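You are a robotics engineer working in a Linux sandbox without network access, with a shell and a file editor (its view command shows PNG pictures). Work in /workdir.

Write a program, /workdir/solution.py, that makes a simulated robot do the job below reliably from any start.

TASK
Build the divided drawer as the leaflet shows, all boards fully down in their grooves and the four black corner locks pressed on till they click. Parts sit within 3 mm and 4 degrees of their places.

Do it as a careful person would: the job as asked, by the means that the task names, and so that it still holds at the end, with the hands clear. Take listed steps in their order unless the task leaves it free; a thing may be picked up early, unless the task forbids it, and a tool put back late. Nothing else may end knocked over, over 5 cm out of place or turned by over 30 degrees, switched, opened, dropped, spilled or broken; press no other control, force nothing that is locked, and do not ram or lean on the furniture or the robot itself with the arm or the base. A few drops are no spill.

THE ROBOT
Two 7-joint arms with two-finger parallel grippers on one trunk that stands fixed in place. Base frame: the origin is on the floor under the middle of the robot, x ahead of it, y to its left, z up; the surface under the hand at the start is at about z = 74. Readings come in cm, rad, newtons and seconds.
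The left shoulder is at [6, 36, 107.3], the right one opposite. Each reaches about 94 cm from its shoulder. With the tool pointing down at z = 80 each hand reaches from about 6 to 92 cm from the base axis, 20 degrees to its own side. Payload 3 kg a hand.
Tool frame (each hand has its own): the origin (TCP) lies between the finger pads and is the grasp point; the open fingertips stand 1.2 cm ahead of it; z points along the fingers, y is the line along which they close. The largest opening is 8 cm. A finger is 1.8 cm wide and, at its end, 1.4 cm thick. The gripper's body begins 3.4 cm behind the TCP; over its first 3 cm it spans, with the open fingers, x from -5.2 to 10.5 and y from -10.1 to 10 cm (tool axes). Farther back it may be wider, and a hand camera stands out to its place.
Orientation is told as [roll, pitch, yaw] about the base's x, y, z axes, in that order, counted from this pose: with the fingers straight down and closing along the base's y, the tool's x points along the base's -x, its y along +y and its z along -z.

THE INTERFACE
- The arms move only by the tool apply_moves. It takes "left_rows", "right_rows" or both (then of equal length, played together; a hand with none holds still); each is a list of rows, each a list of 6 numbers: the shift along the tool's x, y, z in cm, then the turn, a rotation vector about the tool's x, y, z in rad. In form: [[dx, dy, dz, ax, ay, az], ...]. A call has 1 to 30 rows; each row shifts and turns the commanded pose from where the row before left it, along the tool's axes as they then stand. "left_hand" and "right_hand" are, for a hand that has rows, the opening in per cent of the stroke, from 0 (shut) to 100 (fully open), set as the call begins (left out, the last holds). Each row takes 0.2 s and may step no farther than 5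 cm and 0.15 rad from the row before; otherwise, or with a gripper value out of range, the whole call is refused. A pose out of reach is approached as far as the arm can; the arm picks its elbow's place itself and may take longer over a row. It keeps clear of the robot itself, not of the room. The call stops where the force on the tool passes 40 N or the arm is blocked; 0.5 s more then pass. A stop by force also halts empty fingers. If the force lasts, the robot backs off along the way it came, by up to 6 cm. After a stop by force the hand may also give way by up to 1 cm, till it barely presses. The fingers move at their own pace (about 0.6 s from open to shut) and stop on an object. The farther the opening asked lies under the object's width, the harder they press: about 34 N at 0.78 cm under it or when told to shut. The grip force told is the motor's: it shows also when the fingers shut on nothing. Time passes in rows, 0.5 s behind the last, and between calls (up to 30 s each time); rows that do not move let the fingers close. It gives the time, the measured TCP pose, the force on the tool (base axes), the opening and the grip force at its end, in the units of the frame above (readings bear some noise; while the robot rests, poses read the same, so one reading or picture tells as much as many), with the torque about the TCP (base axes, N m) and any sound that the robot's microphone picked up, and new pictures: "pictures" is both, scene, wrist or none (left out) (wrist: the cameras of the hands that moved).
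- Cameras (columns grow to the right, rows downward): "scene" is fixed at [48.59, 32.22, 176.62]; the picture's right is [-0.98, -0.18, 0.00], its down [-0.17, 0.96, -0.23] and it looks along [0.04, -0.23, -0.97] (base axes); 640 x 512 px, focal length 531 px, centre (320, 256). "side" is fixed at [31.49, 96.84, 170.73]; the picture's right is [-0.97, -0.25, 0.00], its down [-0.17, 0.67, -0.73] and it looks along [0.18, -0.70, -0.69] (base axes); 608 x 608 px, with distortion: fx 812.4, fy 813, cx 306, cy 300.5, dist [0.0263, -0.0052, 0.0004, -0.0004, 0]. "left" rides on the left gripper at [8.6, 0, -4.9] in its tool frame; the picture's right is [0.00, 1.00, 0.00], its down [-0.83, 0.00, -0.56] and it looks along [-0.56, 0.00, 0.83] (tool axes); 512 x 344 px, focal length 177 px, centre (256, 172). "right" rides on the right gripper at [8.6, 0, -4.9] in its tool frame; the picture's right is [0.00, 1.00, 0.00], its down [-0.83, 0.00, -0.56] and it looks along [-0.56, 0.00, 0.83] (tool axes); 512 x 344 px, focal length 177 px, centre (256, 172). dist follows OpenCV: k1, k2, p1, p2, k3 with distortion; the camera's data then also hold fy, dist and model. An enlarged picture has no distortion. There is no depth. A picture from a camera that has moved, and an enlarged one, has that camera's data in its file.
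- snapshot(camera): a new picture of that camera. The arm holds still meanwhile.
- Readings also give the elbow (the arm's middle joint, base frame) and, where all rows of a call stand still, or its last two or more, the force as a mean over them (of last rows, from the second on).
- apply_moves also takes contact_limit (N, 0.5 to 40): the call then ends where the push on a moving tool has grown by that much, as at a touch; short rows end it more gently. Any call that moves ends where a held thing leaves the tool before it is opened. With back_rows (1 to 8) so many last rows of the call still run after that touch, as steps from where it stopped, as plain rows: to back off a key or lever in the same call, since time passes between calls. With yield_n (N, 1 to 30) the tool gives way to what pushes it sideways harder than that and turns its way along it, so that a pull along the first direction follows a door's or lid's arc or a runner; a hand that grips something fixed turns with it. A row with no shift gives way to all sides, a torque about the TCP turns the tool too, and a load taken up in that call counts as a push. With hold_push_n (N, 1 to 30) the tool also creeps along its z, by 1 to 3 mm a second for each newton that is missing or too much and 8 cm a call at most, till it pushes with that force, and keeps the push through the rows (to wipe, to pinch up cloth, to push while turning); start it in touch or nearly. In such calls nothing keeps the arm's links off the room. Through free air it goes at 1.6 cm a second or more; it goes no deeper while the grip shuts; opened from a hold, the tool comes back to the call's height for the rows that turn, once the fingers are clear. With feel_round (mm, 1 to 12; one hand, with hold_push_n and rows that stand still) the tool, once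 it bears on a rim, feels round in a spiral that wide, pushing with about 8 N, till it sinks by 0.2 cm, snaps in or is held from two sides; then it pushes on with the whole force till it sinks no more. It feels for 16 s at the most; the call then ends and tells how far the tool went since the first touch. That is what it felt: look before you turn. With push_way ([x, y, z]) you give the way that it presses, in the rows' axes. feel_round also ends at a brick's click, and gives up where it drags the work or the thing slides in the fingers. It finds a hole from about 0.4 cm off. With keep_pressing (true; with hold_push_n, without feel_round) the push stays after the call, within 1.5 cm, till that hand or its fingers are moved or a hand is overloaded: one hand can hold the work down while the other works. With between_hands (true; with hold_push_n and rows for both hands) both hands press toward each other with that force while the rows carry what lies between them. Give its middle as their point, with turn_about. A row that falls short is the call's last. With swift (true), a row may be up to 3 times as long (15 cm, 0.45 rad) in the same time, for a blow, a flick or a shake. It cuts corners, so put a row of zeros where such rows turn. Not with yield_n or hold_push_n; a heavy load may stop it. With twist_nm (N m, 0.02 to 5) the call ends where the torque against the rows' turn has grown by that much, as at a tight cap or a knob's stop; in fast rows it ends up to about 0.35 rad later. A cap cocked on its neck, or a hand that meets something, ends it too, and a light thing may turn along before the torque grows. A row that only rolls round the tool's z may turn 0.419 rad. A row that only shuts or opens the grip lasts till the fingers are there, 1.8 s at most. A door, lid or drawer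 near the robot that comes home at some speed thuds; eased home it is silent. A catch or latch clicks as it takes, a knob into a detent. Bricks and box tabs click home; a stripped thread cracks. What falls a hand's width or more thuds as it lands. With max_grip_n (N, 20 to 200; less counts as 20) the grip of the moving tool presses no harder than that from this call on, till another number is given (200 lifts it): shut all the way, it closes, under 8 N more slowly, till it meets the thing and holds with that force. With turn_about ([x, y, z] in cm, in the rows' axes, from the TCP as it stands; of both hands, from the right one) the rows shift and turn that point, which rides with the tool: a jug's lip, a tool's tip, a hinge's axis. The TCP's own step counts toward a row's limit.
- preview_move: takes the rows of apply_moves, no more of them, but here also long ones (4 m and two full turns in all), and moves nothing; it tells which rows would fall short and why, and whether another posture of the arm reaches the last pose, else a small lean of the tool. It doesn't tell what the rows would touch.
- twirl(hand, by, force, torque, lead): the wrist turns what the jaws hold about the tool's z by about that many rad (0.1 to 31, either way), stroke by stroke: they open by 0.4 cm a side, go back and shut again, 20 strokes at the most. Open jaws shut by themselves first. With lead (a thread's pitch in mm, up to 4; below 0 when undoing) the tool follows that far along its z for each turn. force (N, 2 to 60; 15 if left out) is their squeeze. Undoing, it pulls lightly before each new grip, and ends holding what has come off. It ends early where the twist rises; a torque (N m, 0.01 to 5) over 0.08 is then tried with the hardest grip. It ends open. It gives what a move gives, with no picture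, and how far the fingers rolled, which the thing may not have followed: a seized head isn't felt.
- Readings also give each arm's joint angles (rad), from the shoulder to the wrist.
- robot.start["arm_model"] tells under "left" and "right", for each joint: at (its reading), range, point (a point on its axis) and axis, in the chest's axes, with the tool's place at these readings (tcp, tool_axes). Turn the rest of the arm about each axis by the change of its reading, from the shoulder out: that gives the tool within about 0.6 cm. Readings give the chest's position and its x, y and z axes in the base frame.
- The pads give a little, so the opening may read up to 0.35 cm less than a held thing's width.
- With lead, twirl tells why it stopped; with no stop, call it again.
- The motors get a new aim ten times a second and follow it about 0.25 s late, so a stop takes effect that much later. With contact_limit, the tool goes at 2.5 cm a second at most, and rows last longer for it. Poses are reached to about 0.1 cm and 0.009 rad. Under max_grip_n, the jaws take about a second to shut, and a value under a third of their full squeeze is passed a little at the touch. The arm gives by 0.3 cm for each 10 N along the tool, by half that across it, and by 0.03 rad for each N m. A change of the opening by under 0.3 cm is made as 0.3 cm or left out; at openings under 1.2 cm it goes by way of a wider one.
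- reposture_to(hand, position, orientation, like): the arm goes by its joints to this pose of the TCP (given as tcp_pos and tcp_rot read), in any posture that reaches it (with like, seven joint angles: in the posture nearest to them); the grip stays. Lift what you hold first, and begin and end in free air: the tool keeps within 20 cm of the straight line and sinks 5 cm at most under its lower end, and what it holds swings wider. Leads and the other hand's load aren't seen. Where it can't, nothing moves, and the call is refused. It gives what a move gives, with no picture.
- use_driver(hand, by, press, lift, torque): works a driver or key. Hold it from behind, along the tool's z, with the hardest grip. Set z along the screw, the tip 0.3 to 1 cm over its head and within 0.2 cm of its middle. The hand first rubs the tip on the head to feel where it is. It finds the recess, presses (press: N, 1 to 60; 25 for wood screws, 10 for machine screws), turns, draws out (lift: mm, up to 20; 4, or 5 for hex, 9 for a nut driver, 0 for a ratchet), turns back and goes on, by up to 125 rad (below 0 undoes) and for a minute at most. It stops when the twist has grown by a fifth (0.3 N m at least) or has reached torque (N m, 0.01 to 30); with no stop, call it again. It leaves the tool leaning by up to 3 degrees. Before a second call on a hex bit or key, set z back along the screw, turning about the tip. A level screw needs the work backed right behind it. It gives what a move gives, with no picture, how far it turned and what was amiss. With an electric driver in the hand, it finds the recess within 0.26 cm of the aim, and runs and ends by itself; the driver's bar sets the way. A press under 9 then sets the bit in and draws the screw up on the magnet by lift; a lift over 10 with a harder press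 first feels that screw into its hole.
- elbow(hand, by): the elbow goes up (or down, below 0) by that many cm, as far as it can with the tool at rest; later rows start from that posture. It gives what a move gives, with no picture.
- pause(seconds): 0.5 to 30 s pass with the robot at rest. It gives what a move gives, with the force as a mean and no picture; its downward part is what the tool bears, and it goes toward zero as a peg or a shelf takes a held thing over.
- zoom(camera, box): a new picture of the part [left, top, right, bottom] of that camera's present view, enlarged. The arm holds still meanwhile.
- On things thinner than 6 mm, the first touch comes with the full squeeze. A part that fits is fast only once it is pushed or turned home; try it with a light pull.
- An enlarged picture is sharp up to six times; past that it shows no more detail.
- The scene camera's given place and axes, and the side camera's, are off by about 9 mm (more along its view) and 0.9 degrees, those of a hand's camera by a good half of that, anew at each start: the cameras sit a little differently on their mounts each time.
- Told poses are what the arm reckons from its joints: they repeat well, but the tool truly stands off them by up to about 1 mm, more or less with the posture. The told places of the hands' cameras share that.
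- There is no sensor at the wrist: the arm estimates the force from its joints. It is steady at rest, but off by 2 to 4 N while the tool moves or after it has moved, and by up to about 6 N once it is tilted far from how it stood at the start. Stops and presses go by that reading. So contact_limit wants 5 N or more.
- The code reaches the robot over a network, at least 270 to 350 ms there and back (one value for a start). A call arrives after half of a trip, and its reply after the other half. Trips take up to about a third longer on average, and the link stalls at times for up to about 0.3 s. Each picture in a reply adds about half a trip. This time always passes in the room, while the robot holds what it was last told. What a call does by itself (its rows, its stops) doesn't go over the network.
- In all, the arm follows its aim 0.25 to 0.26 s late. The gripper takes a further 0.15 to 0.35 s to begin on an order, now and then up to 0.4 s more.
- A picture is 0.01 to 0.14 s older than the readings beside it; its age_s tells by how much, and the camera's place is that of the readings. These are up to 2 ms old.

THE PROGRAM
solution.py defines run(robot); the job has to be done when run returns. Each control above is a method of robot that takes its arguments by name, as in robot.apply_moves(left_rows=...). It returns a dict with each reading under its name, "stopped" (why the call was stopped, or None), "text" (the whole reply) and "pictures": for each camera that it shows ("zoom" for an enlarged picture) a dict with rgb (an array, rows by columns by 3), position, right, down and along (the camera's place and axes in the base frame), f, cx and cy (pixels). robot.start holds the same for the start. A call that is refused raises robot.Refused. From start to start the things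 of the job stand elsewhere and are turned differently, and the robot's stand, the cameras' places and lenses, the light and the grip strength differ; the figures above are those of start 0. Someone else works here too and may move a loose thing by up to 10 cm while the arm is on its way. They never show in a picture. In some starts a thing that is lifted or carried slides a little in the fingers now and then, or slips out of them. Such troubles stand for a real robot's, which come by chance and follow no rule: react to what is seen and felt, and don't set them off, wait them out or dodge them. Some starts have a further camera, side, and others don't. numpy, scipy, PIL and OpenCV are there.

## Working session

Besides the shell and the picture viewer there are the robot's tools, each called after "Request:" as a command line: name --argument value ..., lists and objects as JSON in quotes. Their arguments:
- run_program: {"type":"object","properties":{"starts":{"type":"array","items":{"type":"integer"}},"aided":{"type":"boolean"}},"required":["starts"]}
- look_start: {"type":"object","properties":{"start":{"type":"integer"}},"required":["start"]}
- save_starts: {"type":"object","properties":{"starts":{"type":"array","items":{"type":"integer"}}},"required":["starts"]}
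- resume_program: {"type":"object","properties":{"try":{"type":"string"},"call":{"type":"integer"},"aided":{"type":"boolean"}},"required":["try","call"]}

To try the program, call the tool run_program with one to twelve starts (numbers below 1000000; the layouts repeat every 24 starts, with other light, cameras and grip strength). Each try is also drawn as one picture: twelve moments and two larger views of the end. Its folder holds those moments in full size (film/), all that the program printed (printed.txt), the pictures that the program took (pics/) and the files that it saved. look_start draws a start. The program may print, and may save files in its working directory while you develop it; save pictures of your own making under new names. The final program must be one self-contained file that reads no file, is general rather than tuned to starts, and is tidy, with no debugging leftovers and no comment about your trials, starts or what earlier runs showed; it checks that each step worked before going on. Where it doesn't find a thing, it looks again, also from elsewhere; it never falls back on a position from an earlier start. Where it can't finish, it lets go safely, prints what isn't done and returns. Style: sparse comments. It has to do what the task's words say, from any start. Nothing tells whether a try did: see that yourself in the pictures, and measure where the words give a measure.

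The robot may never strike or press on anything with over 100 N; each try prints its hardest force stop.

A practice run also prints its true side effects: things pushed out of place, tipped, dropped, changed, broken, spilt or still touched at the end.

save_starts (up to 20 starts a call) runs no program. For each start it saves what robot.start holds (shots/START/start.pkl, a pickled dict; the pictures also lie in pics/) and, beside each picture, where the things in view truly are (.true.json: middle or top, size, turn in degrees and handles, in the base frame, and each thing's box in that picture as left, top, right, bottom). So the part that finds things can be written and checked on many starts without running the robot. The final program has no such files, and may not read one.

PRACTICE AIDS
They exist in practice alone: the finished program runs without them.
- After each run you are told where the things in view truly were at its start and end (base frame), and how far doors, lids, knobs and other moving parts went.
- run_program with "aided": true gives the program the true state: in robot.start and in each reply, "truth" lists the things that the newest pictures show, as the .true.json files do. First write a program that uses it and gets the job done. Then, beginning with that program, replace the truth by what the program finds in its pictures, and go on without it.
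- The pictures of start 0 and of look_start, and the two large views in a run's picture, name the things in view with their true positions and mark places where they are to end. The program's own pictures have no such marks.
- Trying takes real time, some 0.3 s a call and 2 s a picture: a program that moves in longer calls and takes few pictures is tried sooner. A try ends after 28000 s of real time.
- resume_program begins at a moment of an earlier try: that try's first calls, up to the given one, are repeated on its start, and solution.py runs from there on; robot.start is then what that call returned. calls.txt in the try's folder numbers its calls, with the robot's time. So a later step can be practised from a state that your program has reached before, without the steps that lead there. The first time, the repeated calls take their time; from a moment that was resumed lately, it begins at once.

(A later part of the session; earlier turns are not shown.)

```bash
cd /workdir && cat src/d_arm.py src/e_bench.py src/i_run.py
```

```text
# ---------------------------------------------------------------- the arms

class Lost(Trouble):
    """A part isn't where it should be. T is the pose at which it was last known."""

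    def __init__(self, kind, T):
        super().__init__(f"the {kind.name} got lost")
        self.kind, self.T = kind, T


class Stuck(Trouble):
    """A hand, or what it holds, doesn't get to a pose."""


class Arm:
    STROKE = 8.0
    STRETCH, WRIST_BACK, WRIST_OFFSET = 71.9, 20.7, 8.8
    ROLL_RANGE = np.radians(164)

    def __init__(self, robot, side):
        self.robot, self.side = robot, side
        self.sign = 1 if side == "left" else -1
        self.shoulder = np.array(robot.start["chest position"]) + (6, 36 * self.sign, 0)
        self.gate = tool_pose((36, 45 * self.sign, TABLE + 38), 0.4 * self.sign)
        self.rest = tool_pose((12, 69 * self.sign, TABLE + 38), 1.2 * self.sign)
        self.lens, self.parked = Lens(0.6, 0.015), False
        self.load, self.sounds, self.shunned = None, "", []
        self.read(robot.start)
        self.easy_joints = list(self.joints)
        self.eye = View(robot.start["pictures"][side], self.lens)
        self.eye.told = inv(self.T) @ self.eye.told

    def read(self, reply):
        rot = Rotation.from_euler("xyz", reply[self.side + "_tcp_rot"]).as_matrix() @ FLIP
        self.T = pose(rot, reply[self.side + "_tcp_pos"])
        self.gap, self.joints = reply[self.side + "_finger_gap"], reply[self.side + "_joint angles"]
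        self.force = np.array(reply.get(self.side + "_mean force") or reply[self.side + "_wrist_force"])
        self.sounds += " ".join(line for line in reply.get("text", "").splitlines() if line.startswith("heard"))

    def roll(self, T):
        """The middle of the wrist's range of yaw at this place, and the tool's yaw from it."""
        out = T[:3, 3] - self.WRIST_BACK * T[:3, 2] - self.shoulder
        middle = np.arctan2(out[1], out[0]) - self.sign * np.pi / 4
        return middle, wrap(np.arctan2(-T[0, 1], T[1, 1]) - middle)

    def yaw(self, T):
        return sum(self.roll(T))

    def wrist(self, T):
        """The wrist's frame for a pose of the tool, with y along its housing."""
        out = T[:3, 3] - self.WRIST_BACK * T[:3, 2] - self.shoulder
        side = out - (out @ T[:3, 2]) * T[:3, 2]
        side /= np.linalg.norm(side) + 1e-9
        return pose(np.c_[side, self.sign * np.cross(T[:3, 2], side), T[:3, 2]],
                    self.shoulder + out - self.WRIST_OFFSET * side)

    def room(self, T, skin, bodies):
        """How far the wrist and the points that ride with the tool stay from the bodies, the table and the trunk."""
        return clearance(np.r_[apply(T, skin), apply(self.wrist(T), WRIST)], [*bodies, Body(TRUNK, np.eye(4))])

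    def slack(self, T):
        """How many cm the arm has to spare at this pose; the wrist's roll counts a cm for five degrees."""
        out = T[:3, 3] - self.WRIST_BACK * T[:3, 2] - self.shoulder
        along = out @ T[:3, 2]
        stretch = np.hypot(along, np.sqrt(max(out @ out - along ** 2, 0)) - self.WRIST_OFFSET)
        return min(self.STRETCH - stretch, stretch - 20, np.degrees(self.ROLL_RANGE - abs(self.roll(T)[1])) / 5)

    def strain(self, *poses):
        """A cost for poses near the end of the arm's range, or near one that failed."""
        least = min(self.slack(T) for T in poses)
        failures = sum(apart(poses[0], raised(T, poses[0][2, 3] - T[2, 3]), np.eye(3) * 10) < 1.5 for T in self.shunned)
        return np.inf if least < 0.05 else 6 * max(0, 1 - least / 5) ** 2 + 4 * failures

    def between(self, a, b, share):
        yaw_a, yaw_b = self.yaw(a), self.yaw(b)
        lean_a, lean_b = turn([0, 0, -yaw_a]) @ a[:3, :3], turn([0, 0, -yaw_b]) @ b[:3, :3]
        lean = lean_a @ turn(share * untwist(pose(lean_a.T @ lean_b))[3:])
        return pose(turn([0, 0, yaw_a + share * (yaw_b - yaw_a)]) @ lean, a[:3, 3] + share * (b[:3, 3] - a[:3, 3]))

    def steps(self, poses, step=4.0):
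        path = [poses[0]]
        for a, b in zip(poses, poses[1:]):
            angle = 8 * np.linalg.norm(untwist(inv(a) @ self.between(a, b, 1 / 8))[3:])
            count = int(np.ceil(max(apart(a, b, (0, 0, 0)) / step, angle / min(0.13, step / 25), 1) - 1e-6))
            path += [self.between(a, b, (k + 1) / count) for k in range(count)]
        return path

    def rows(self, poses, step):
        path = self.steps([self.T, *poses], step)
        return [untwist(inv(a) @ b).tolist() for a, b in zip(path, path[1:])]

    def reaches(self, *poses):
        reply = self.robot.preview_move(**{self.side + "_rows": self.rows(poses, 10.0)[:30]})
        return self.side + " hand would fall short" not in reply

    def move(self, *poses, opening=None, step=4.0, guard=None, **options):
        """Goes through the poses. Returns why it was stopped, if it was."""
        rows = self.rows(poses, step) + [[0.0] * 6] * (2 if poses else 1)
        if guard is not None:
            options["contact_limit"] = guard
        if opening is not None:
            options[self.side + "_hand"] = float(np.clip(100 * opening / self.STROKE, 0, 100))
        for first in range(0, len(rows), 30):
            reply = self.robot.apply_moves(**{self.side + "_rows": rows[first:first + 30]}, **options)
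            self.read(reply)
            if self.load is not None and self.gap < self.load.kind.thickness - 0.45 - 0.15 * (self.load.kind is LOCK):
                load, self.load = self.load, None
                print(f"The {load.kind.name} slipped out of the {self.side} hand.")
                raise Lost(load.kind, self.T @ load.T)
            if reply["stopped"]:
                return reply["stopped"]
        return None

    def lower(self, by, step, guard=None):
        return self.move(raised(self.T, -by), step=step, guard=guard)

    def twisted(self):
        return abs(self.joints[2]) > 1.2 and self.T[2, 2] < -0.85

    def straighten(self):
        """Brings the elbow back on top, with the tool at the gate or, if need be, farther out."""
        for T in (self.gate, shifted(self.gate, (20, -5 * self.sign, 0)), shifted(self.gate, (10, -5 * self.sign, 15))):
            self.move(T)
            angles = Rotation.from_matrix(T[:3, :3] @ FLIP).as_euler("xyz")
            try:
                return self.read(self.robot.reposture_to(hand=self.side, position=T[:3, 3].tolist(),
                                                         orientation=angles.tolist(), like=self.easy_joints))
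            except self.robot.Refused:
                continue

    def release(self, opening):
        self.load = None
        for _ in range(3):
            if not self.move(opening=opening) and self.gap > opening - 0.3:
                return
            self.lower(-0.2, 0.2)

    def align(self, goal, held, length, tolerance):
        """Brings a thing that rides with the tool to its place in spite of sticky joints, within (along, across)."""
        ends = [(length / 2, 0, 0), (-length / 2, 0, 0)]
        for attempt in range(10):
            miss = abs(apply(inv(goal @ held) @ self.T @ held, ends) - ends).max(0)
            error = (miss / (*tolerance, 0.25)).max()
            if error < 1 + max(0, attempt - 3) / 6:
                break
            self.move(self.between(self.T, goal, 1.0 if miss.max() > 0.3 else 0.7), step=1.5)
        return error

    def sees(self, T, points):
        """The share of the points that the camera would show, clear of the fingers, with the tool at T."""
        local = apply(inv(T), points)
        return (self.eye.shows(local, 8) & (self.eye.project(local)[0][:, 1] < 0.72 * self.eye.height)).mean()

    def skin(self, opening=None):
        parts = [PALM.skin(), fingers(self.gap if opening is None else opening).skin()]
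        return np.concatenate(parts + ([apply(self.load.T, self.load.kind.shape.skin())] if self.load else []))

    def bodies(self, T):
        """The hand and its wrist, as obstacles to the other hand."""
        return [Body(PALM + fingers(self.gap), T), Body(Shape(boxes=[[WRIST.min(0), WRIST.max(0)]]), self.wrist(T))]

    def look(self):
        own = Body(fingers(self.gap, 0.12) + Shape(boxes=[[(-3.0, -10, -9), (3.0, 10, -3.6)]]), self.T)
        held = [Body(self.load.kind.shape, self.T @ self.load.T)] if self.load else []
        return snapshot(self.robot, self.side, self.lens, [own] + held)

    def look_closely(self, points, most):
        view = self.look()
        points = points[view.shows(points, -20)]
        return [view, zoom(self.robot, view, points, most)] if len(points) else [view]


def from_tool(view):
    """A hand's picture, placed in the frame of its tool."""
    own, moved = view.blockers[0], copy.copy(view)
    moved.told, moved.blockers = inv(own.T) @ view.told, [Body(own.shape, np.eye(4))]
    return moved


class Load:
    """A part in a hand: its kind, its pose in the tool frame, and the tool's pose where it was taken."""

    def __init__(self, kind, T, origin):
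        self.kind, self.T, self.origin = kind, T, origin


# ---------------------------------------------------------------- the work place

class Stand:
    """The drawer or a holder, with the parts in it as (kind, pose in its frame)."""

    def __init__(self, name, bare, parts=()):
        self.name, self.bare, self.parts = name, bare, list(parts)
        self.T = self.home = self.sigma = None
        self.shape = self.without(None)

    def without(self, part):
        return sum((p[0].shape.at(p[1]) for p in self.parts if p is not part), self.bare)

    def add(self, kind, T):
        self.parts.append((kind, T))
        self.shape = self.without(None)

    def remove(self, part):
        self.parts = [p for p in self.parts if p is not part]
        self.shape = self.without(None)

    def level(self):
        return levelled(self.T, self.T[2, 3])


def corners(body):
    boxes = body.shape.boxes
    return apply(body.T, list(itertools.product(*zip(boxes[:, 0].min(0), boxes[:, 1].max(0)))))


class Bench:
    def __init__(self, robot):
        self.robot = robot
        self.arms = [Arm(robot, "left"), Arm(robot, "right")]
        self.lens = Lens(1.0, 0.02)
        self.drawer = Stand("drawer", BASE)
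        self.holders = [Stand("holder", holder_shape(*h), [(kind, planar(0, y, SHELF)) for kind, y in h[0]])
                        for h in HOLDERS]
        self.leaflets, self.fallen, self.locks, self.misses = [], [], [], []
        self.table_colour = None

    def stands(self, but=None):
        return [s for s in [self.drawer, *self.holders] if s.T is not None and s is not but]

    def things(self, but=None):
        return self.stands(but) + self.leaflets + [part for part in self.fallen + self.locks if part is not but]

    # moving about

    def cruise(self):
        """The height over which the hands are clear of all parts."""
        return max([TABLE + STUD_TOP] + [corners(board)[:, 2].max() for board in self.fallen]) + 1.6

    def route(self, arm, start, goal, skin):
        """A way over the parts and round the leaflets, with the room that it leaves."""
        height = self.cruise() + (1.0 if arm.load else 0.0)  # a load may sag in the fingers
        a, b = (raised(T, max(0, height - apply(T, skin)[:, 2].min())) for T in (start, goal))
        middle = arm.between(a, b, 0.5)
        dip = max(0, height - apply(middle, skin)[:, 2].min())
        a, b = raised(a, dip), raised(b, dip)
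        inward = (arm.shoulder - middle[:3, 3]) * (1, 1, 0)
        tall = self.leaflets + [body for other in self.arms if other is not arm and other.load
                                for body in other.bodies(other.T)]

        def room(poses):
            return min(min(arm.slack(T), arm.room(T, skin, tall)) for T in poses)

        wanted, best = min(2.0, room([a, b]) - 0.2), None
        for pull, rise in ((0, 0), (6, 0), (12, 0), (18, 0), (12, 12)):
            back = pull * unit(inward) + rise * UP
            way = [a, *(shifted(arm.between(a, b, share), back) for share in (0.2, 0.8) if pull), b]
            left = room(arm.steps(way, 3.0))
            if best is None or left > best[0]:
                best = left, way + [goal]
            if left >= wanted:
                break
        return best

    def travel(self, arm, goal, opening=None):
        for attempt in range(3):
            self.use(arm)
            way = self.route(arm, arm.T, goal, arm.skin())[1]
            stopped = arm.move(*way, opening=opening, step=3.0 if arm.load else 4.0)
            if apart(arm.T, goal, np.eye(3) * 10) < 0.8 and (attempt or arm.load or not arm.twisted()):
                return
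            if stopped:
                arm.lower(-3, 1.0)
            elif arm.load and arm.twisted():
                self.straighten(arm)
        arm.shunned.append(goal)
        raise Stuck(f"the {arm.side} hand doesn't get to its place")

    def park(self, arm):
        if not arm.parked:
            way = self.route(arm, arm.T, arm.gate, arm.skin())[1]
            arm.move(raised(way[0], 3), *way[1:], arm.rest)
            arm.parked = True

    def use(self, arm):
        """Gives this arm the room to work in."""
        for other in self.arms:
            if other is not arm:
                self.park(other)
        self.wake(arm)

    def wake(self, arm):
        if arm.parked or arm.twisted() and not arm.load:
            self.straighten(arm)

    def straighten(self, arm):
        if not arm.parked:
            arm.move(*self.route(arm, arm.T, arm.gate, arm.skin())[1])
        arm.parked = False
        arm.straighten()

    def vantages(self, arm, points, heights, tilts):
        """Tool poses from which the camera shows the points, as (cost, pose), the best first."""
        centre, found = np.mean(points, axis=0), []
        inward = (arm.shoulder - centre) * (1, 1, 0)
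        for yaw, tilt, height, pull in itertools.product(np.arange(18) * np.pi / 9, tilts, heights, range(0, 41, 5)):
            eye = tool_pose((0, 0, 0), yaw, tilt) @ arm.eye.T
            ray = eye[:3, :3] @ (0, -0.3, 1)
            T = tool_pose(centre + ray * height / ray[2] - eye[:3, 3] + pull * unit(inward), yaw, tilt)
            cost = arm.strain(T) + 0.06 * pull + 8 * (1 - arm.sees(T, points))
            if cost < 9:
                found.append((cost, T))
        return sorted(found, key=lambda f: f[0])

    def first_free(self, arm, choices):
        skin = arm.skin()
        for _, T in choices:
            if apply(T, skin)[:, 2].min() > self.cruise() and arm.room(T, skin, self.leaflets) > 2.5:
                return T
        return None

    def aside(self, arm, T, offsets):
        """The easiest free pose beside T along the tool's y, far rather than near, or T itself."""
        choices = [(arm.strain(T @ planar(0, y)) - 0.2 * abs(y), T @ planar(0, y)) for y in offsets]
        found = self.first_free(arm, sorted((c for c in choices if np.isfinite(c[0])), key=lambda c: c[0]))
        return T if found is None else found

    def viewpoint(self, arm, eye, points):
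        """A pose that brings the camera as near to eye as the arm can and shows the points, or None."""
        inward, choices = (arm.shoulder - eye) * (1, 1, 0), []
        for yaw, tilt, pull in itertools.product(np.arange(18) * np.pi / 9, (0.1, 0.45), range(0, 25, 4)):
            T = tool_pose(eye + pull * unit(inward), yaw, tilt)
            T = shifted(T, T[:3, 3] - (T @ arm.eye.T)[:3, 3])
            cost = arm.strain(T) + 0.25 * pull + 8 * (1 - arm.sees(T, points)) + 0.3 * abs(arm.yaw(T) - arm.yaw(arm.T))
            if cost < 11:
                choices.append((cost, T))
        return self.first_free(arm, sorted(choices, key=lambda c: c[0]))

    def lookout(self, arm, points, height, yaw, screens=()):
        """A pose near this yaw from which the camera shows the points past the screens, or None."""
        choices = [(cost + 0.2 * abs(arm.yaw(T) - yaw), T)
                   for cost, T in self.vantages(arm, points, [height], (0.1, 0.45))
                   if not hidden(points, (T @ arm.eye.T)[:3, 3], screens).any()]
        return self.first_free(arm, sorted(choices, key=lambda f: f[0]))

    def overlook(self, arm, points, height=40):
        """A picture of the points from well above, or None if this hand can't get one."""
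        T = self.lookout(arm, points, height, arm.yaw(arm.T))
        if T is None:
            return None
        self.travel(arm, T)
        return arm.look()

    def nearest_arms(self, point):
        return sorted(self.arms, key=lambda arm: np.linalg.norm(arm.shoulder - point))

    def clear_scene(self):
        for arm in self.arms:
            self.park(arm)
        return snapshot(self.robot, "scene", self.lens)

    # finding the parts

    def ready(self, arm):
        """Learns how a hand's camera sits, by looking at the drawer from several sides."""
        self.use(arm)
        if arm.lens.quality:
            return []
        for _ in range(2):
            views, points = [], corners(self.drawer)
            for k, quarter in enumerate((0, 1, -1, -2) if arm.sign < 0 else (-1, -2, 0, 1)):
                choices = self.vantages(arm, points, ((30,), (22,))[k % 2], ((0.0, 0.2), (0.35,))[k // 2])
                offs = [abs(arm.roll(T)[1] - (quarter + 0.5) * 1.4) for _, T in choices]
                T = self.first_free(arm, [choice for choice, off in zip(choices, offs) if off < 0.6])
                if T is not None:
                    self.travel(arm, T)
                    views.append(arm.look())
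            if len(views) < 2:
                raise Trouble(f"the {arm.side} hand can't look at the drawer")
            arm.lens.T = np.eye(4)
            found = [f for view in views
                     for f in locate([view], self.drawer.shape, self.drawer.T, (11, 11), 0.3, depth=1.2, count=2)]
            guesses = [levelled(max(found, key=lambda f: f[0])[1], TABLE)]
            if not self.drawer.parts:
                guesses.append(guesses[0] @ planar(2.4, 0, 0, np.pi))
            results = []
            for guess in guesses:
                arm.lens.T, body = np.eye(4), Body(self.drawer.shape, guess, [3, 3, 0.1, 0.002, 0.002, 0.1])
                results.append((calibrate(views, body, arm.lens), arm.lens.T, body.T))
            quality, arm.lens.T, T = max(results, key=lambda r: r[0])
            singly = [home_in([view], self.drawer.shape, T)[0] for view in views]
            if quality > 0.4 and quality > 0.9 * np.mean(singly):
                arm.lens.quality, self.drawer.T = quality, T
                return views
            arm.lens.T = np.eye(4)
            self.find(self.drawer)
        raise Trouble(f"the {arm.side} camera doesn't show the drawer clearly")

    def wide_views(self):
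        """Pictures of the whole table, first by the fixed camera, then by the hands."""
        yield self.clear_scene()
        for arm in self.arms:
            for x, y in ((58, 10), (55, 45)):
                view = self.overlook(arm, np.array([[x, arm.sign * y, TABLE]]), 48)
                if view is not None:
                    yield view

    def find(self, stand, views=()):
        """Looks for a stand all over the table."""
        others, best = self.stands(stand), (0.45, None)
        for seen in itertools.chain([views] if views else [], ([view] for view in self.wide_views())):
            rough = not all(view.lens.quality for view in seen)
            for view in seen[:3]:
                found = locate([view], stand.shape, planar(62, 0, TABLE), (38, 78), np.pi, others, 3.0 * rough, 6)
                if not rough:
                    found = [home_in(seen, stand.shape, T @ planar(0, 0, 0, a), others) for _, T in found[:2]
                             for a in (0, np.pi)]
                best = max([best, *found], key=lambda f: f[0])
                if best[1] is not None and best[0] > 0.88 * np.mean([v.lens.quality or 0.5 for v in seen]):
                    stand.T = levelled(best[1], TABLE)
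                    return
        if best[1] is None:
            raise Trouble(f"the {stand.name} isn't to be seen")
        stand.T = levelled(best[1], TABLE)

    def find_leaflets(self, views):
        """Finds the stands with white sheets that face the robot."""
        self.leaflets, others = [], self.stands()
        guesses = [T for view in views for _, T in locate([view], LEAFLET, planar(80, 0, TABLE), (40, 80), 1.3, others)]
        for score, T in sorted((home_in(views, LEAFLET, T, others) for T in guesses), key=lambda f: -f[0]):
            sheet = apply(T, [(-9.6 + 0.578 * z, y, z + 0.7) for z in range(2, 25, 3) for y in range(-19, 20, 3)])
            colours = np.concatenate([v.sample(v.project(sheet[v.shows(sheet)])[0], v.rgb) / self.table(v)
                                      for v in views if v.shows(sheet).any()] or [np.zeros((1, 3))])
            room = min(clearance(apply(other.T, other.shape.skin()), [Body(LEAFLET, T)])
                       for other in others + self.leaflets)
            new = all(apart(T, other.T, (0, 0, 0)) > 15 for other in self.leaflets)
            if score > 0.35 and (colours.min(1) > 1.1).mean() > 0.35 and room > -0.3 and new:
                self.leaflets.append(Body(LEAFLET, T))

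    def table(self, view):
        """The table's colour in a picture, taken round the drawer."""
        spots = apply(self.drawer.T, [(x, y, 0) for x in (-20, -18, -16, 15.5, 17) for y in range(-36, 30, 3)])
        spots = spots[view.shows(spots)]
        spots = spots[~hidden(spots, view.T[:3, 3], self.things() + view.blockers)]
        if len(spots) > 10:
            self.table_colour = np.median(view.sample(view.project(spots)[0], view.rgb), axis=0) + 1.0
        return np.full(3, 140.0) if self.table_colour is None else self.table_colour

    def survey(self):
        for arm in self.arms:
            arm.move(shifted(arm.T, (-8, 0, max(0, TABLE + 38 - arm.T[2, 3]))))
        scene = self.clear_scene()
        self.find(self.drawer, [scene])
        self.find_leaflets([scene])
        views = self.ready(self.nearest_arms(self.drawer.T[:3, 3])[0])
        self.drawer.home = self.drawer.level()
        quality = calibrate([scene], Body(BASE, self.drawer.T), self.lens)
        if quality > 0.35:
            self.lens.quality = quality
            views.insert(0, scene)
        for holder in self.holders:
            self.find(holder, views)
        fit([scene], [Body(s.shape, s.T) for s in self.stands()], lenses=[self.lens], reach=(0.6, 0.4, 0.3, 0.2))
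        self.find_leaflets(views)

    def track(self, arm, stand, views):
        """Updates a stand's place from a hand's pictures, or looks for it anew. Tells whether it was where known."""
        others, known = self.stands(stand), stand.T
        score, T = home_in(views, stand.shape, known, others, within=0.6)
        if score < 0.9 * arm.lens.quality:
            for _, guess in locate(views[:1], stand.shape, known, (11, 11), 0.5, others, count=3)[:2]:
                other = home_in(views, stand.shape, guess, others, within=0.6)
                if other[0] > score + 0.04:
                    score, T = other
        if score > 0.6 * arm.lens.quality and apart(T, known, [(10, 0, 0), (-10, 0, 0)]) < 1.0:
            stand.T = T
            return True
        view = self.overlook(arm, corners(stand), 34)
        found = locate([view], stand.shape, known, (14, 14), 0.8, others) if view else []
        if found and found[0][0] > 0.8 * arm.lens.quality:
            stand.T = found[0][1]
        else:
            self.find(stand)
        if apart(stand.T, known, (0, 0, 0)) > 1.5:
            stand.home = stand.level()
        return False


# ---------------------------------------------------------------- the job

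def run(robot):
    bench = Bench(robot)
    try:
        bench.survey()
        for kind, seat in SEATS:
            build(bench, kind, seat)
        slide_drawer(bench, 0.0)
        fit_locks(bench)
        slide_drawer(bench, 0.0)
    except (Trouble, robot.Refused) as trouble:
        missing = Counter([kind.name for kind, _ in SEATS] + [LOCK.name] * len(STUDS))
        missing -= Counter(kind.name for kind, _ in bench.drawer.parts)
        print(f"Not done: {trouble}. Parts not fitted: {dict(missing)}")
    for arm in sorted(bench.arms, key=lambda a: a.load is None):
        try:
            if arm.load:
                put_back(bench, arm)
            bench.park(arm)
        except (Trouble, robot.Refused) as trouble:
            print(f"The {arm.side} hand isn't clear: {trouble}")
```

```bash
cd /workdir && sed -n 136,360p src/c_vision.py
```

```text
        ray[abs(ray) < 1e-6] = 1e-6
        boxes = (body.shape.boxes + [[0.02], [-0.02]]).astype(np.float32)
        enter, leave = np.float32(0), np.float32(1)
        for k in range(3):
            a, b = ((boxes[None, :, side, k] - p[:, k, None]) / ray[:, k, None] for side in (0, 1))
            enter, leave = np.maximum(enter, np.minimum(a, b)), np.minimum(leave, np.maximum(a, b))
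        covered |= (enter < leave).any(1)
    return covered


class Marks:
    """The points on a body's edges that a view shows."""

    def __init__(self, view, body, others=(), spacing=5.0):
        self.view, self.body = view, body
        points, along, ids = body.shape.samples()
        world = apply(body.T, points)
        keep = np.flatnonzero(view.shows(world))
        if len(keep):
            uv = view.project(world[keep])[0]
            step = np.r_[0, np.minimum(np.linalg.norm(np.diff(uv, axis=0), axis=1), spacing)]
            cell = np.cumsum(step) // spacing + ids[keep] * 1e6
            first = np.flatnonzero(np.r_[True, np.diff(cell) != 0])
            keep = keep[(first + np.r_[first[1:], len(keep)] - 1) // 2]
            ahead = view.project(apply(body.T, points[keep] + along[keep] * 0.1))[0] - view.project(world[keep])[0]
            length = np.linalg.norm(np.diff(body.shape.edges, axis=1)[ids[keep], 0], axis=1)
            keep = keep[np.linalg.norm(ahead, axis=1) * length * 10 > 3.5]
            keep = keep[~hidden(world[keep], view.T[:3, 3], [body, *others, *view.blockers])]
        self.points, self.along, self.ids = points[keep], along[keep], ids[keep]

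    def __len__(self):
        return len(self.points)

    def place(self, T=None):
        """Pixels, normals in the picture and camera coordinates."""
        T = self.body.T if T is None else T
        uv, q = self.view.project(apply(T, self.points))
        d = self.view.project(apply(T, self.points + self.along * 0.02))[0] - uv
        d /= np.linalg.norm(d, axis=1, keepdims=True) + 1e-9
        return uv, np.c_[-d[:, 1], d[:, 0]], q

    def profiles(self, reach, image):
        """Edge strength across each mark, in steps of half a pixel out to reach pixels."""
        uv, normal, _ = self.place()
        offsets = np.arange(-2 * reach - 2, 2 * reach + 3) / 2
        tangent = np.c_[normal[:, 1], -normal[:, 0]]
        line = uv[:, None] + normal[:, None] * offsets[:, None]
        strip = sum(self.view.sample(line + k * tangent[:, None], image) for k in (-1.4, 0, 1.4)) / 3
        slope = (strip[:, 3:-1] - strip[:, 1:-3]) + (strip[:, 4:] - strip[:, :-4]) / 2
        grey = slope.mean(2, keepdims=True)
        return np.sqrt(grey[..., 0] ** 2 + 3 * ((slope - grey) ** 2).sum(2)) / 2

    def match(self, reach):
        """Finds the likeliest edge near each mark."""
        uv, self.normal, _ = self.place()
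        self.reach, width = reach, int(np.ceil(reach)) + 1
        strength, light = self.profiles(width, self.view.tone), self.profiles(width, self.view.light)
        offsets = np.arange(-2 * width + 1, 2 * width) / 2
        before, here, after = strength[:, :-2], strength[:, 1:-1], strength[:, 2:]
        peak = (here >= before) & (here > after) & (here > 0.012) & (abs(offsets) <= reach)
        merit = peak * here / (here + 0.05) * np.exp(-0.5 * (offsets / (0.6 * reach)) ** 2)
        rows, best = np.arange(len(uv)), merit.argmax(1)
        found = merit[rows, best] > 0
        self.weight = found * here[rows, best] / (here[rows, best] + 0.03)
        for _ in range(2):  # a blurred edge is steepest at its true place in linear light only
            best = np.clip(best + light[rows[:, None], best[:, None] + (0, 1, 2)].argmax(1) - 1, 0, len(offsets) - 1)
        a, b, c = light[rows[:, None], best[:, None] + (0, 1, 2)].T
        offset = offsets[best] + np.clip(0.25 * (a - c) / np.minimum(a - 2 * b + c, -1e-9), -0.25, 0.25)
        self.found = uv + self.normal * np.where(found, offset, 0)[:, None]

    def residuals(self):
        uv, _, q = self.place()
        pull = self.view.f / q[:, 2:] * np.c_[self.normal, -(self.normal * q[:, :2]).sum(1) / q[:, 2]]
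        own = pull @ (self.view.T[:3, :3].T @ self.body.T[:3, :3])
        return (((uv - self.found) * self.normal).sum(1),
                np.c_[own, np.cross(self.points, own)], -np.c_[pull, np.cross(q, pull)])

    def support(self, within=1.0):
        """How well each mark lies on an edge, from 0 to 1."""
        self.match(3.0)
        return self.weight * np.exp(-0.5 * (self.residuals()[0] / within) ** 2)


def mark(views, bodies, others=()):
    marks = [Marks(v, b, [o for o in [*bodies, *others] if o is not b]) for v in views for b in bodies]
    return [m for m in marks if len(m)]


def settle(marks, free):
    """Moves the free bodies and lenses so that the marks fall on the edges matched to them."""
    slot = {id(thing): slice(6 * i, 6 * i + 6) for i, thing in enumerate(free)}
    for _ in range(3):
        H, g = np.zeros((6 * len(free),) * 2), np.zeros(6 * len(free))
        for thing in free:
            s = slot[id(thing)]
            H[s, s] += np.diag(thing.sigma ** -2.0)
            g[s] += untwist(inv(thing.home) @ thing.T) / thing.sigma ** 2
        for m in marks:
            r, by_body, by_lens = m.residuals()
            J = np.zeros((len(r), len(g)))
            for thing, part in ((m.body, by_body), (m.view.lens, by_lens)):
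                if id(thing) in slot:
                    J[:, slot[id(thing)]] = part
            w = m.weight / (1 + (r / (0.35 * m.reach)) ** 2) ** 2 / (0.3 + 0.05 * np.bincount(m.ids)[m.ids])
            H += J.T @ (J * w[:, None])
            g += J.T @ (w * r)
        step = -np.linalg.solve(H, g)
        for thing in free:
            thing.T = thing.T @ twist(step[slot[id(thing)]])


def fit(views, bodies, others=(), lenses=(), reach=(0.3, 0.2, 0.12, 0.06)):
    """Draws bodies and lenses onto the edges within each reach in turn. Returns how well they then agree."""
    marks = []
    for stage, width in enumerate(reach):
        if stage % 2 == 0:
            marks = mark(views, bodies, others)
        if not marks:
            return 0.0
        for m in marks:
            m.match(float(np.clip(width * m.view.f / np.median(m.place()[2][:, 2]), 1.5, 40)))
        settle(marks, [b for b in bodies if b.sigma is not None] + list(lenses))
    return agreement(marks)


def agreement(marks):
    if not marks:
        return 0.0
    support = np.concatenate([m.support(max(0.8, m.view.f / 600)) for m in marks])
    return float(support.sum() / (len(support) + 10))


def span(half, step):
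    return np.arange(-round(half / step), round(half / step) + 1) * step


def search(views, shape, frames, grid, grain, count=1):
    """The likeliest poses of a shape among the frames, each shifted over a grid (x, y, z) in the middle one's axes."""
    points, along, _ = shape.samples()
    level = np.flatnonzero(abs(along[:, 2]) < 0.95)
    level = level[np.linspace(0, len(level) - 1, min(len(level), int(200 / grain ** 0.7))).astype(int)]
    middle = frames[len(frames) // 2]
    shifts = np.array(list(itertools.product(*grid))) @ middle[:3, :3].T
    score = np.zeros((len(frames), len(shifts)), np.float32)
    for view in views:
        back = inv(view.T)
        moves = (shifts @ back[:3, :3].T).astype(np.float32)
        field = view.nearness(max(1.5, 1.3 * grain * view.f / np.linalg.norm(view.T[:3, 3] - middle[:3, 3])))
        for k, T in enumerate(frames):
            seen = back @ T
            p, d = apply(seen, points[level]).astype(np.float32), (along[level] @ seen[:3, :3].T).astype(np.float32)
            depth = np.maximum(p[:, 2] + moves[:, 2:], 0.1)
            x, y = (p[:, 0] + moves[:, :1]) / depth, (p[:, 1] + moves[:, 1:2]) / depth
            slant = np.arctan2(x * d[:, 2] - d[:, 0], d[:, 1] - y * d[:, 2])
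            bins = np.rint(slant * (SLANTS / np.pi)).astype(np.int32) % SLANTS
            u = np.clip(x * view.f + (view.cx + 0.5), 0, view.width - 1).astype(np.int32)
            v = np.clip(y * view.f + (view.cy + 0.5), 0, view.height - 1).astype(np.int32)
            score[k] += field[bins, v, u].mean(1)
    cube = score.reshape([len(frames)] + [len(g) for g in grid])
    peaks = np.argwhere((cube >= ndimage.maximum_filter(cube, 5)).reshape(score.shape))
    peaks = peaks[np.argsort(-score[tuple(peaks.T)])[:count]]
    return [shifted(frames[k], shifts[i]) for k, i in peaks]


def turned(T, half, step):
    return [T @ planar(0, 0, 0, a) for a in span(half, step)]


def home_in(views, shape, T, others=(), within=1.5, depth=0.0):
    """Fits a shape that stands on the table near T. Returns how well it agrees, and its pose."""
    T = search(views, shape, turned(T, 0.07, 0.0175), (span(within, 0.3), span(within, 0.3), span(depth, 0.6)), 0.3)[0]
    body = Body(shape, T, [1, 1, 0.1 + depth, 0.003 + 0.01 * depth, 0.003 + 0.01 * depth, 0.05])
    return fit(views, [body], others, reach=(0.4, 0.3, 0.15, 0.08)), body.T


def locate(views, shape, T, within, angle, others=(), depth=0.0, count=4):
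    """Looks for a shape on the table round T. Returns (agreement, pose) pairs, the best first."""
    grain = 0.8 if max(within) < 20 else 1.2
    rough = search(views, shape, turned(T, angle, grain / 12), (span(within[0], grain), span(within[1], grain), [0]),
                   grain, 12 * count)
    rough = itertools.islice((guess for guess in rough if not overlaps(shape, guess, others)), count)
    return sorted((home_in(views, shape, guess, others, 2 * grain, depth) for guess in rough),
                  key=lambda found: -found[0])


def overlaps(shape, T, bodies):
    """Tells whether a shape would stand in good part where one of the bodies stands."""
    for body in bodies:
        low, high = body.shape.boxes[:, 0, :2].min(0), body.shape.boxes[:, 1, :2].max(0)
        p = apply(inv(body.T) @ T, shape.samples()[0][::20])[:, :2]
        if abs(body.T[2, 3] - TABLE) < 1 and ((p > low) & (p < high)).all(1).mean() > 0.25:
            return True
    return False


def calibrate(views, body, lens):
    """Finds how a camera sits, and the body's place with it if that is free, from views of the body."""
    for within, depth in ((3.0, 1.8), (1.5, 0.6)):
        found, marks = [home_in([view], body.shape, body.T, within=within, depth=depth) for view in views], []
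        for view, (score, T) in zip(views, found):
            m = Marks(view, Body(body.shape, T))
            if len(m) and score >= 0.75 * max(f[0] for f in found):
                m.match(2.0)
                m.body, m.reach = body, 100
                marks.append(m)
        settle(marks, [lens] + [body] * (body.sigma is not None))
    return fit(views, [body], lenses=[lens], reach=(0.5, 0.4, 0.3, 0.2, 0.12, 0.06))


def clearance(points, bodies):
    """The least distance from the points to the bodies; below zero inside one."""
    least = 5.0
    for body in bodies:
        low, high = body.shape.boxes[:, 0], body.shape.boxes[:, 1]
        p = apply(inv(body.T), points)
        p = p[((p > low.min(0) - least) & (p < high.max(0) + least)).all(1)][:, None]
        if len(p):
            out = np.maximum(low - p, p - high)
            least = min(least, (np.linalg.norm(np.maximum(out, 0), axis=2) + np.minimum(out.max(2), 0)).min())
    return least
```

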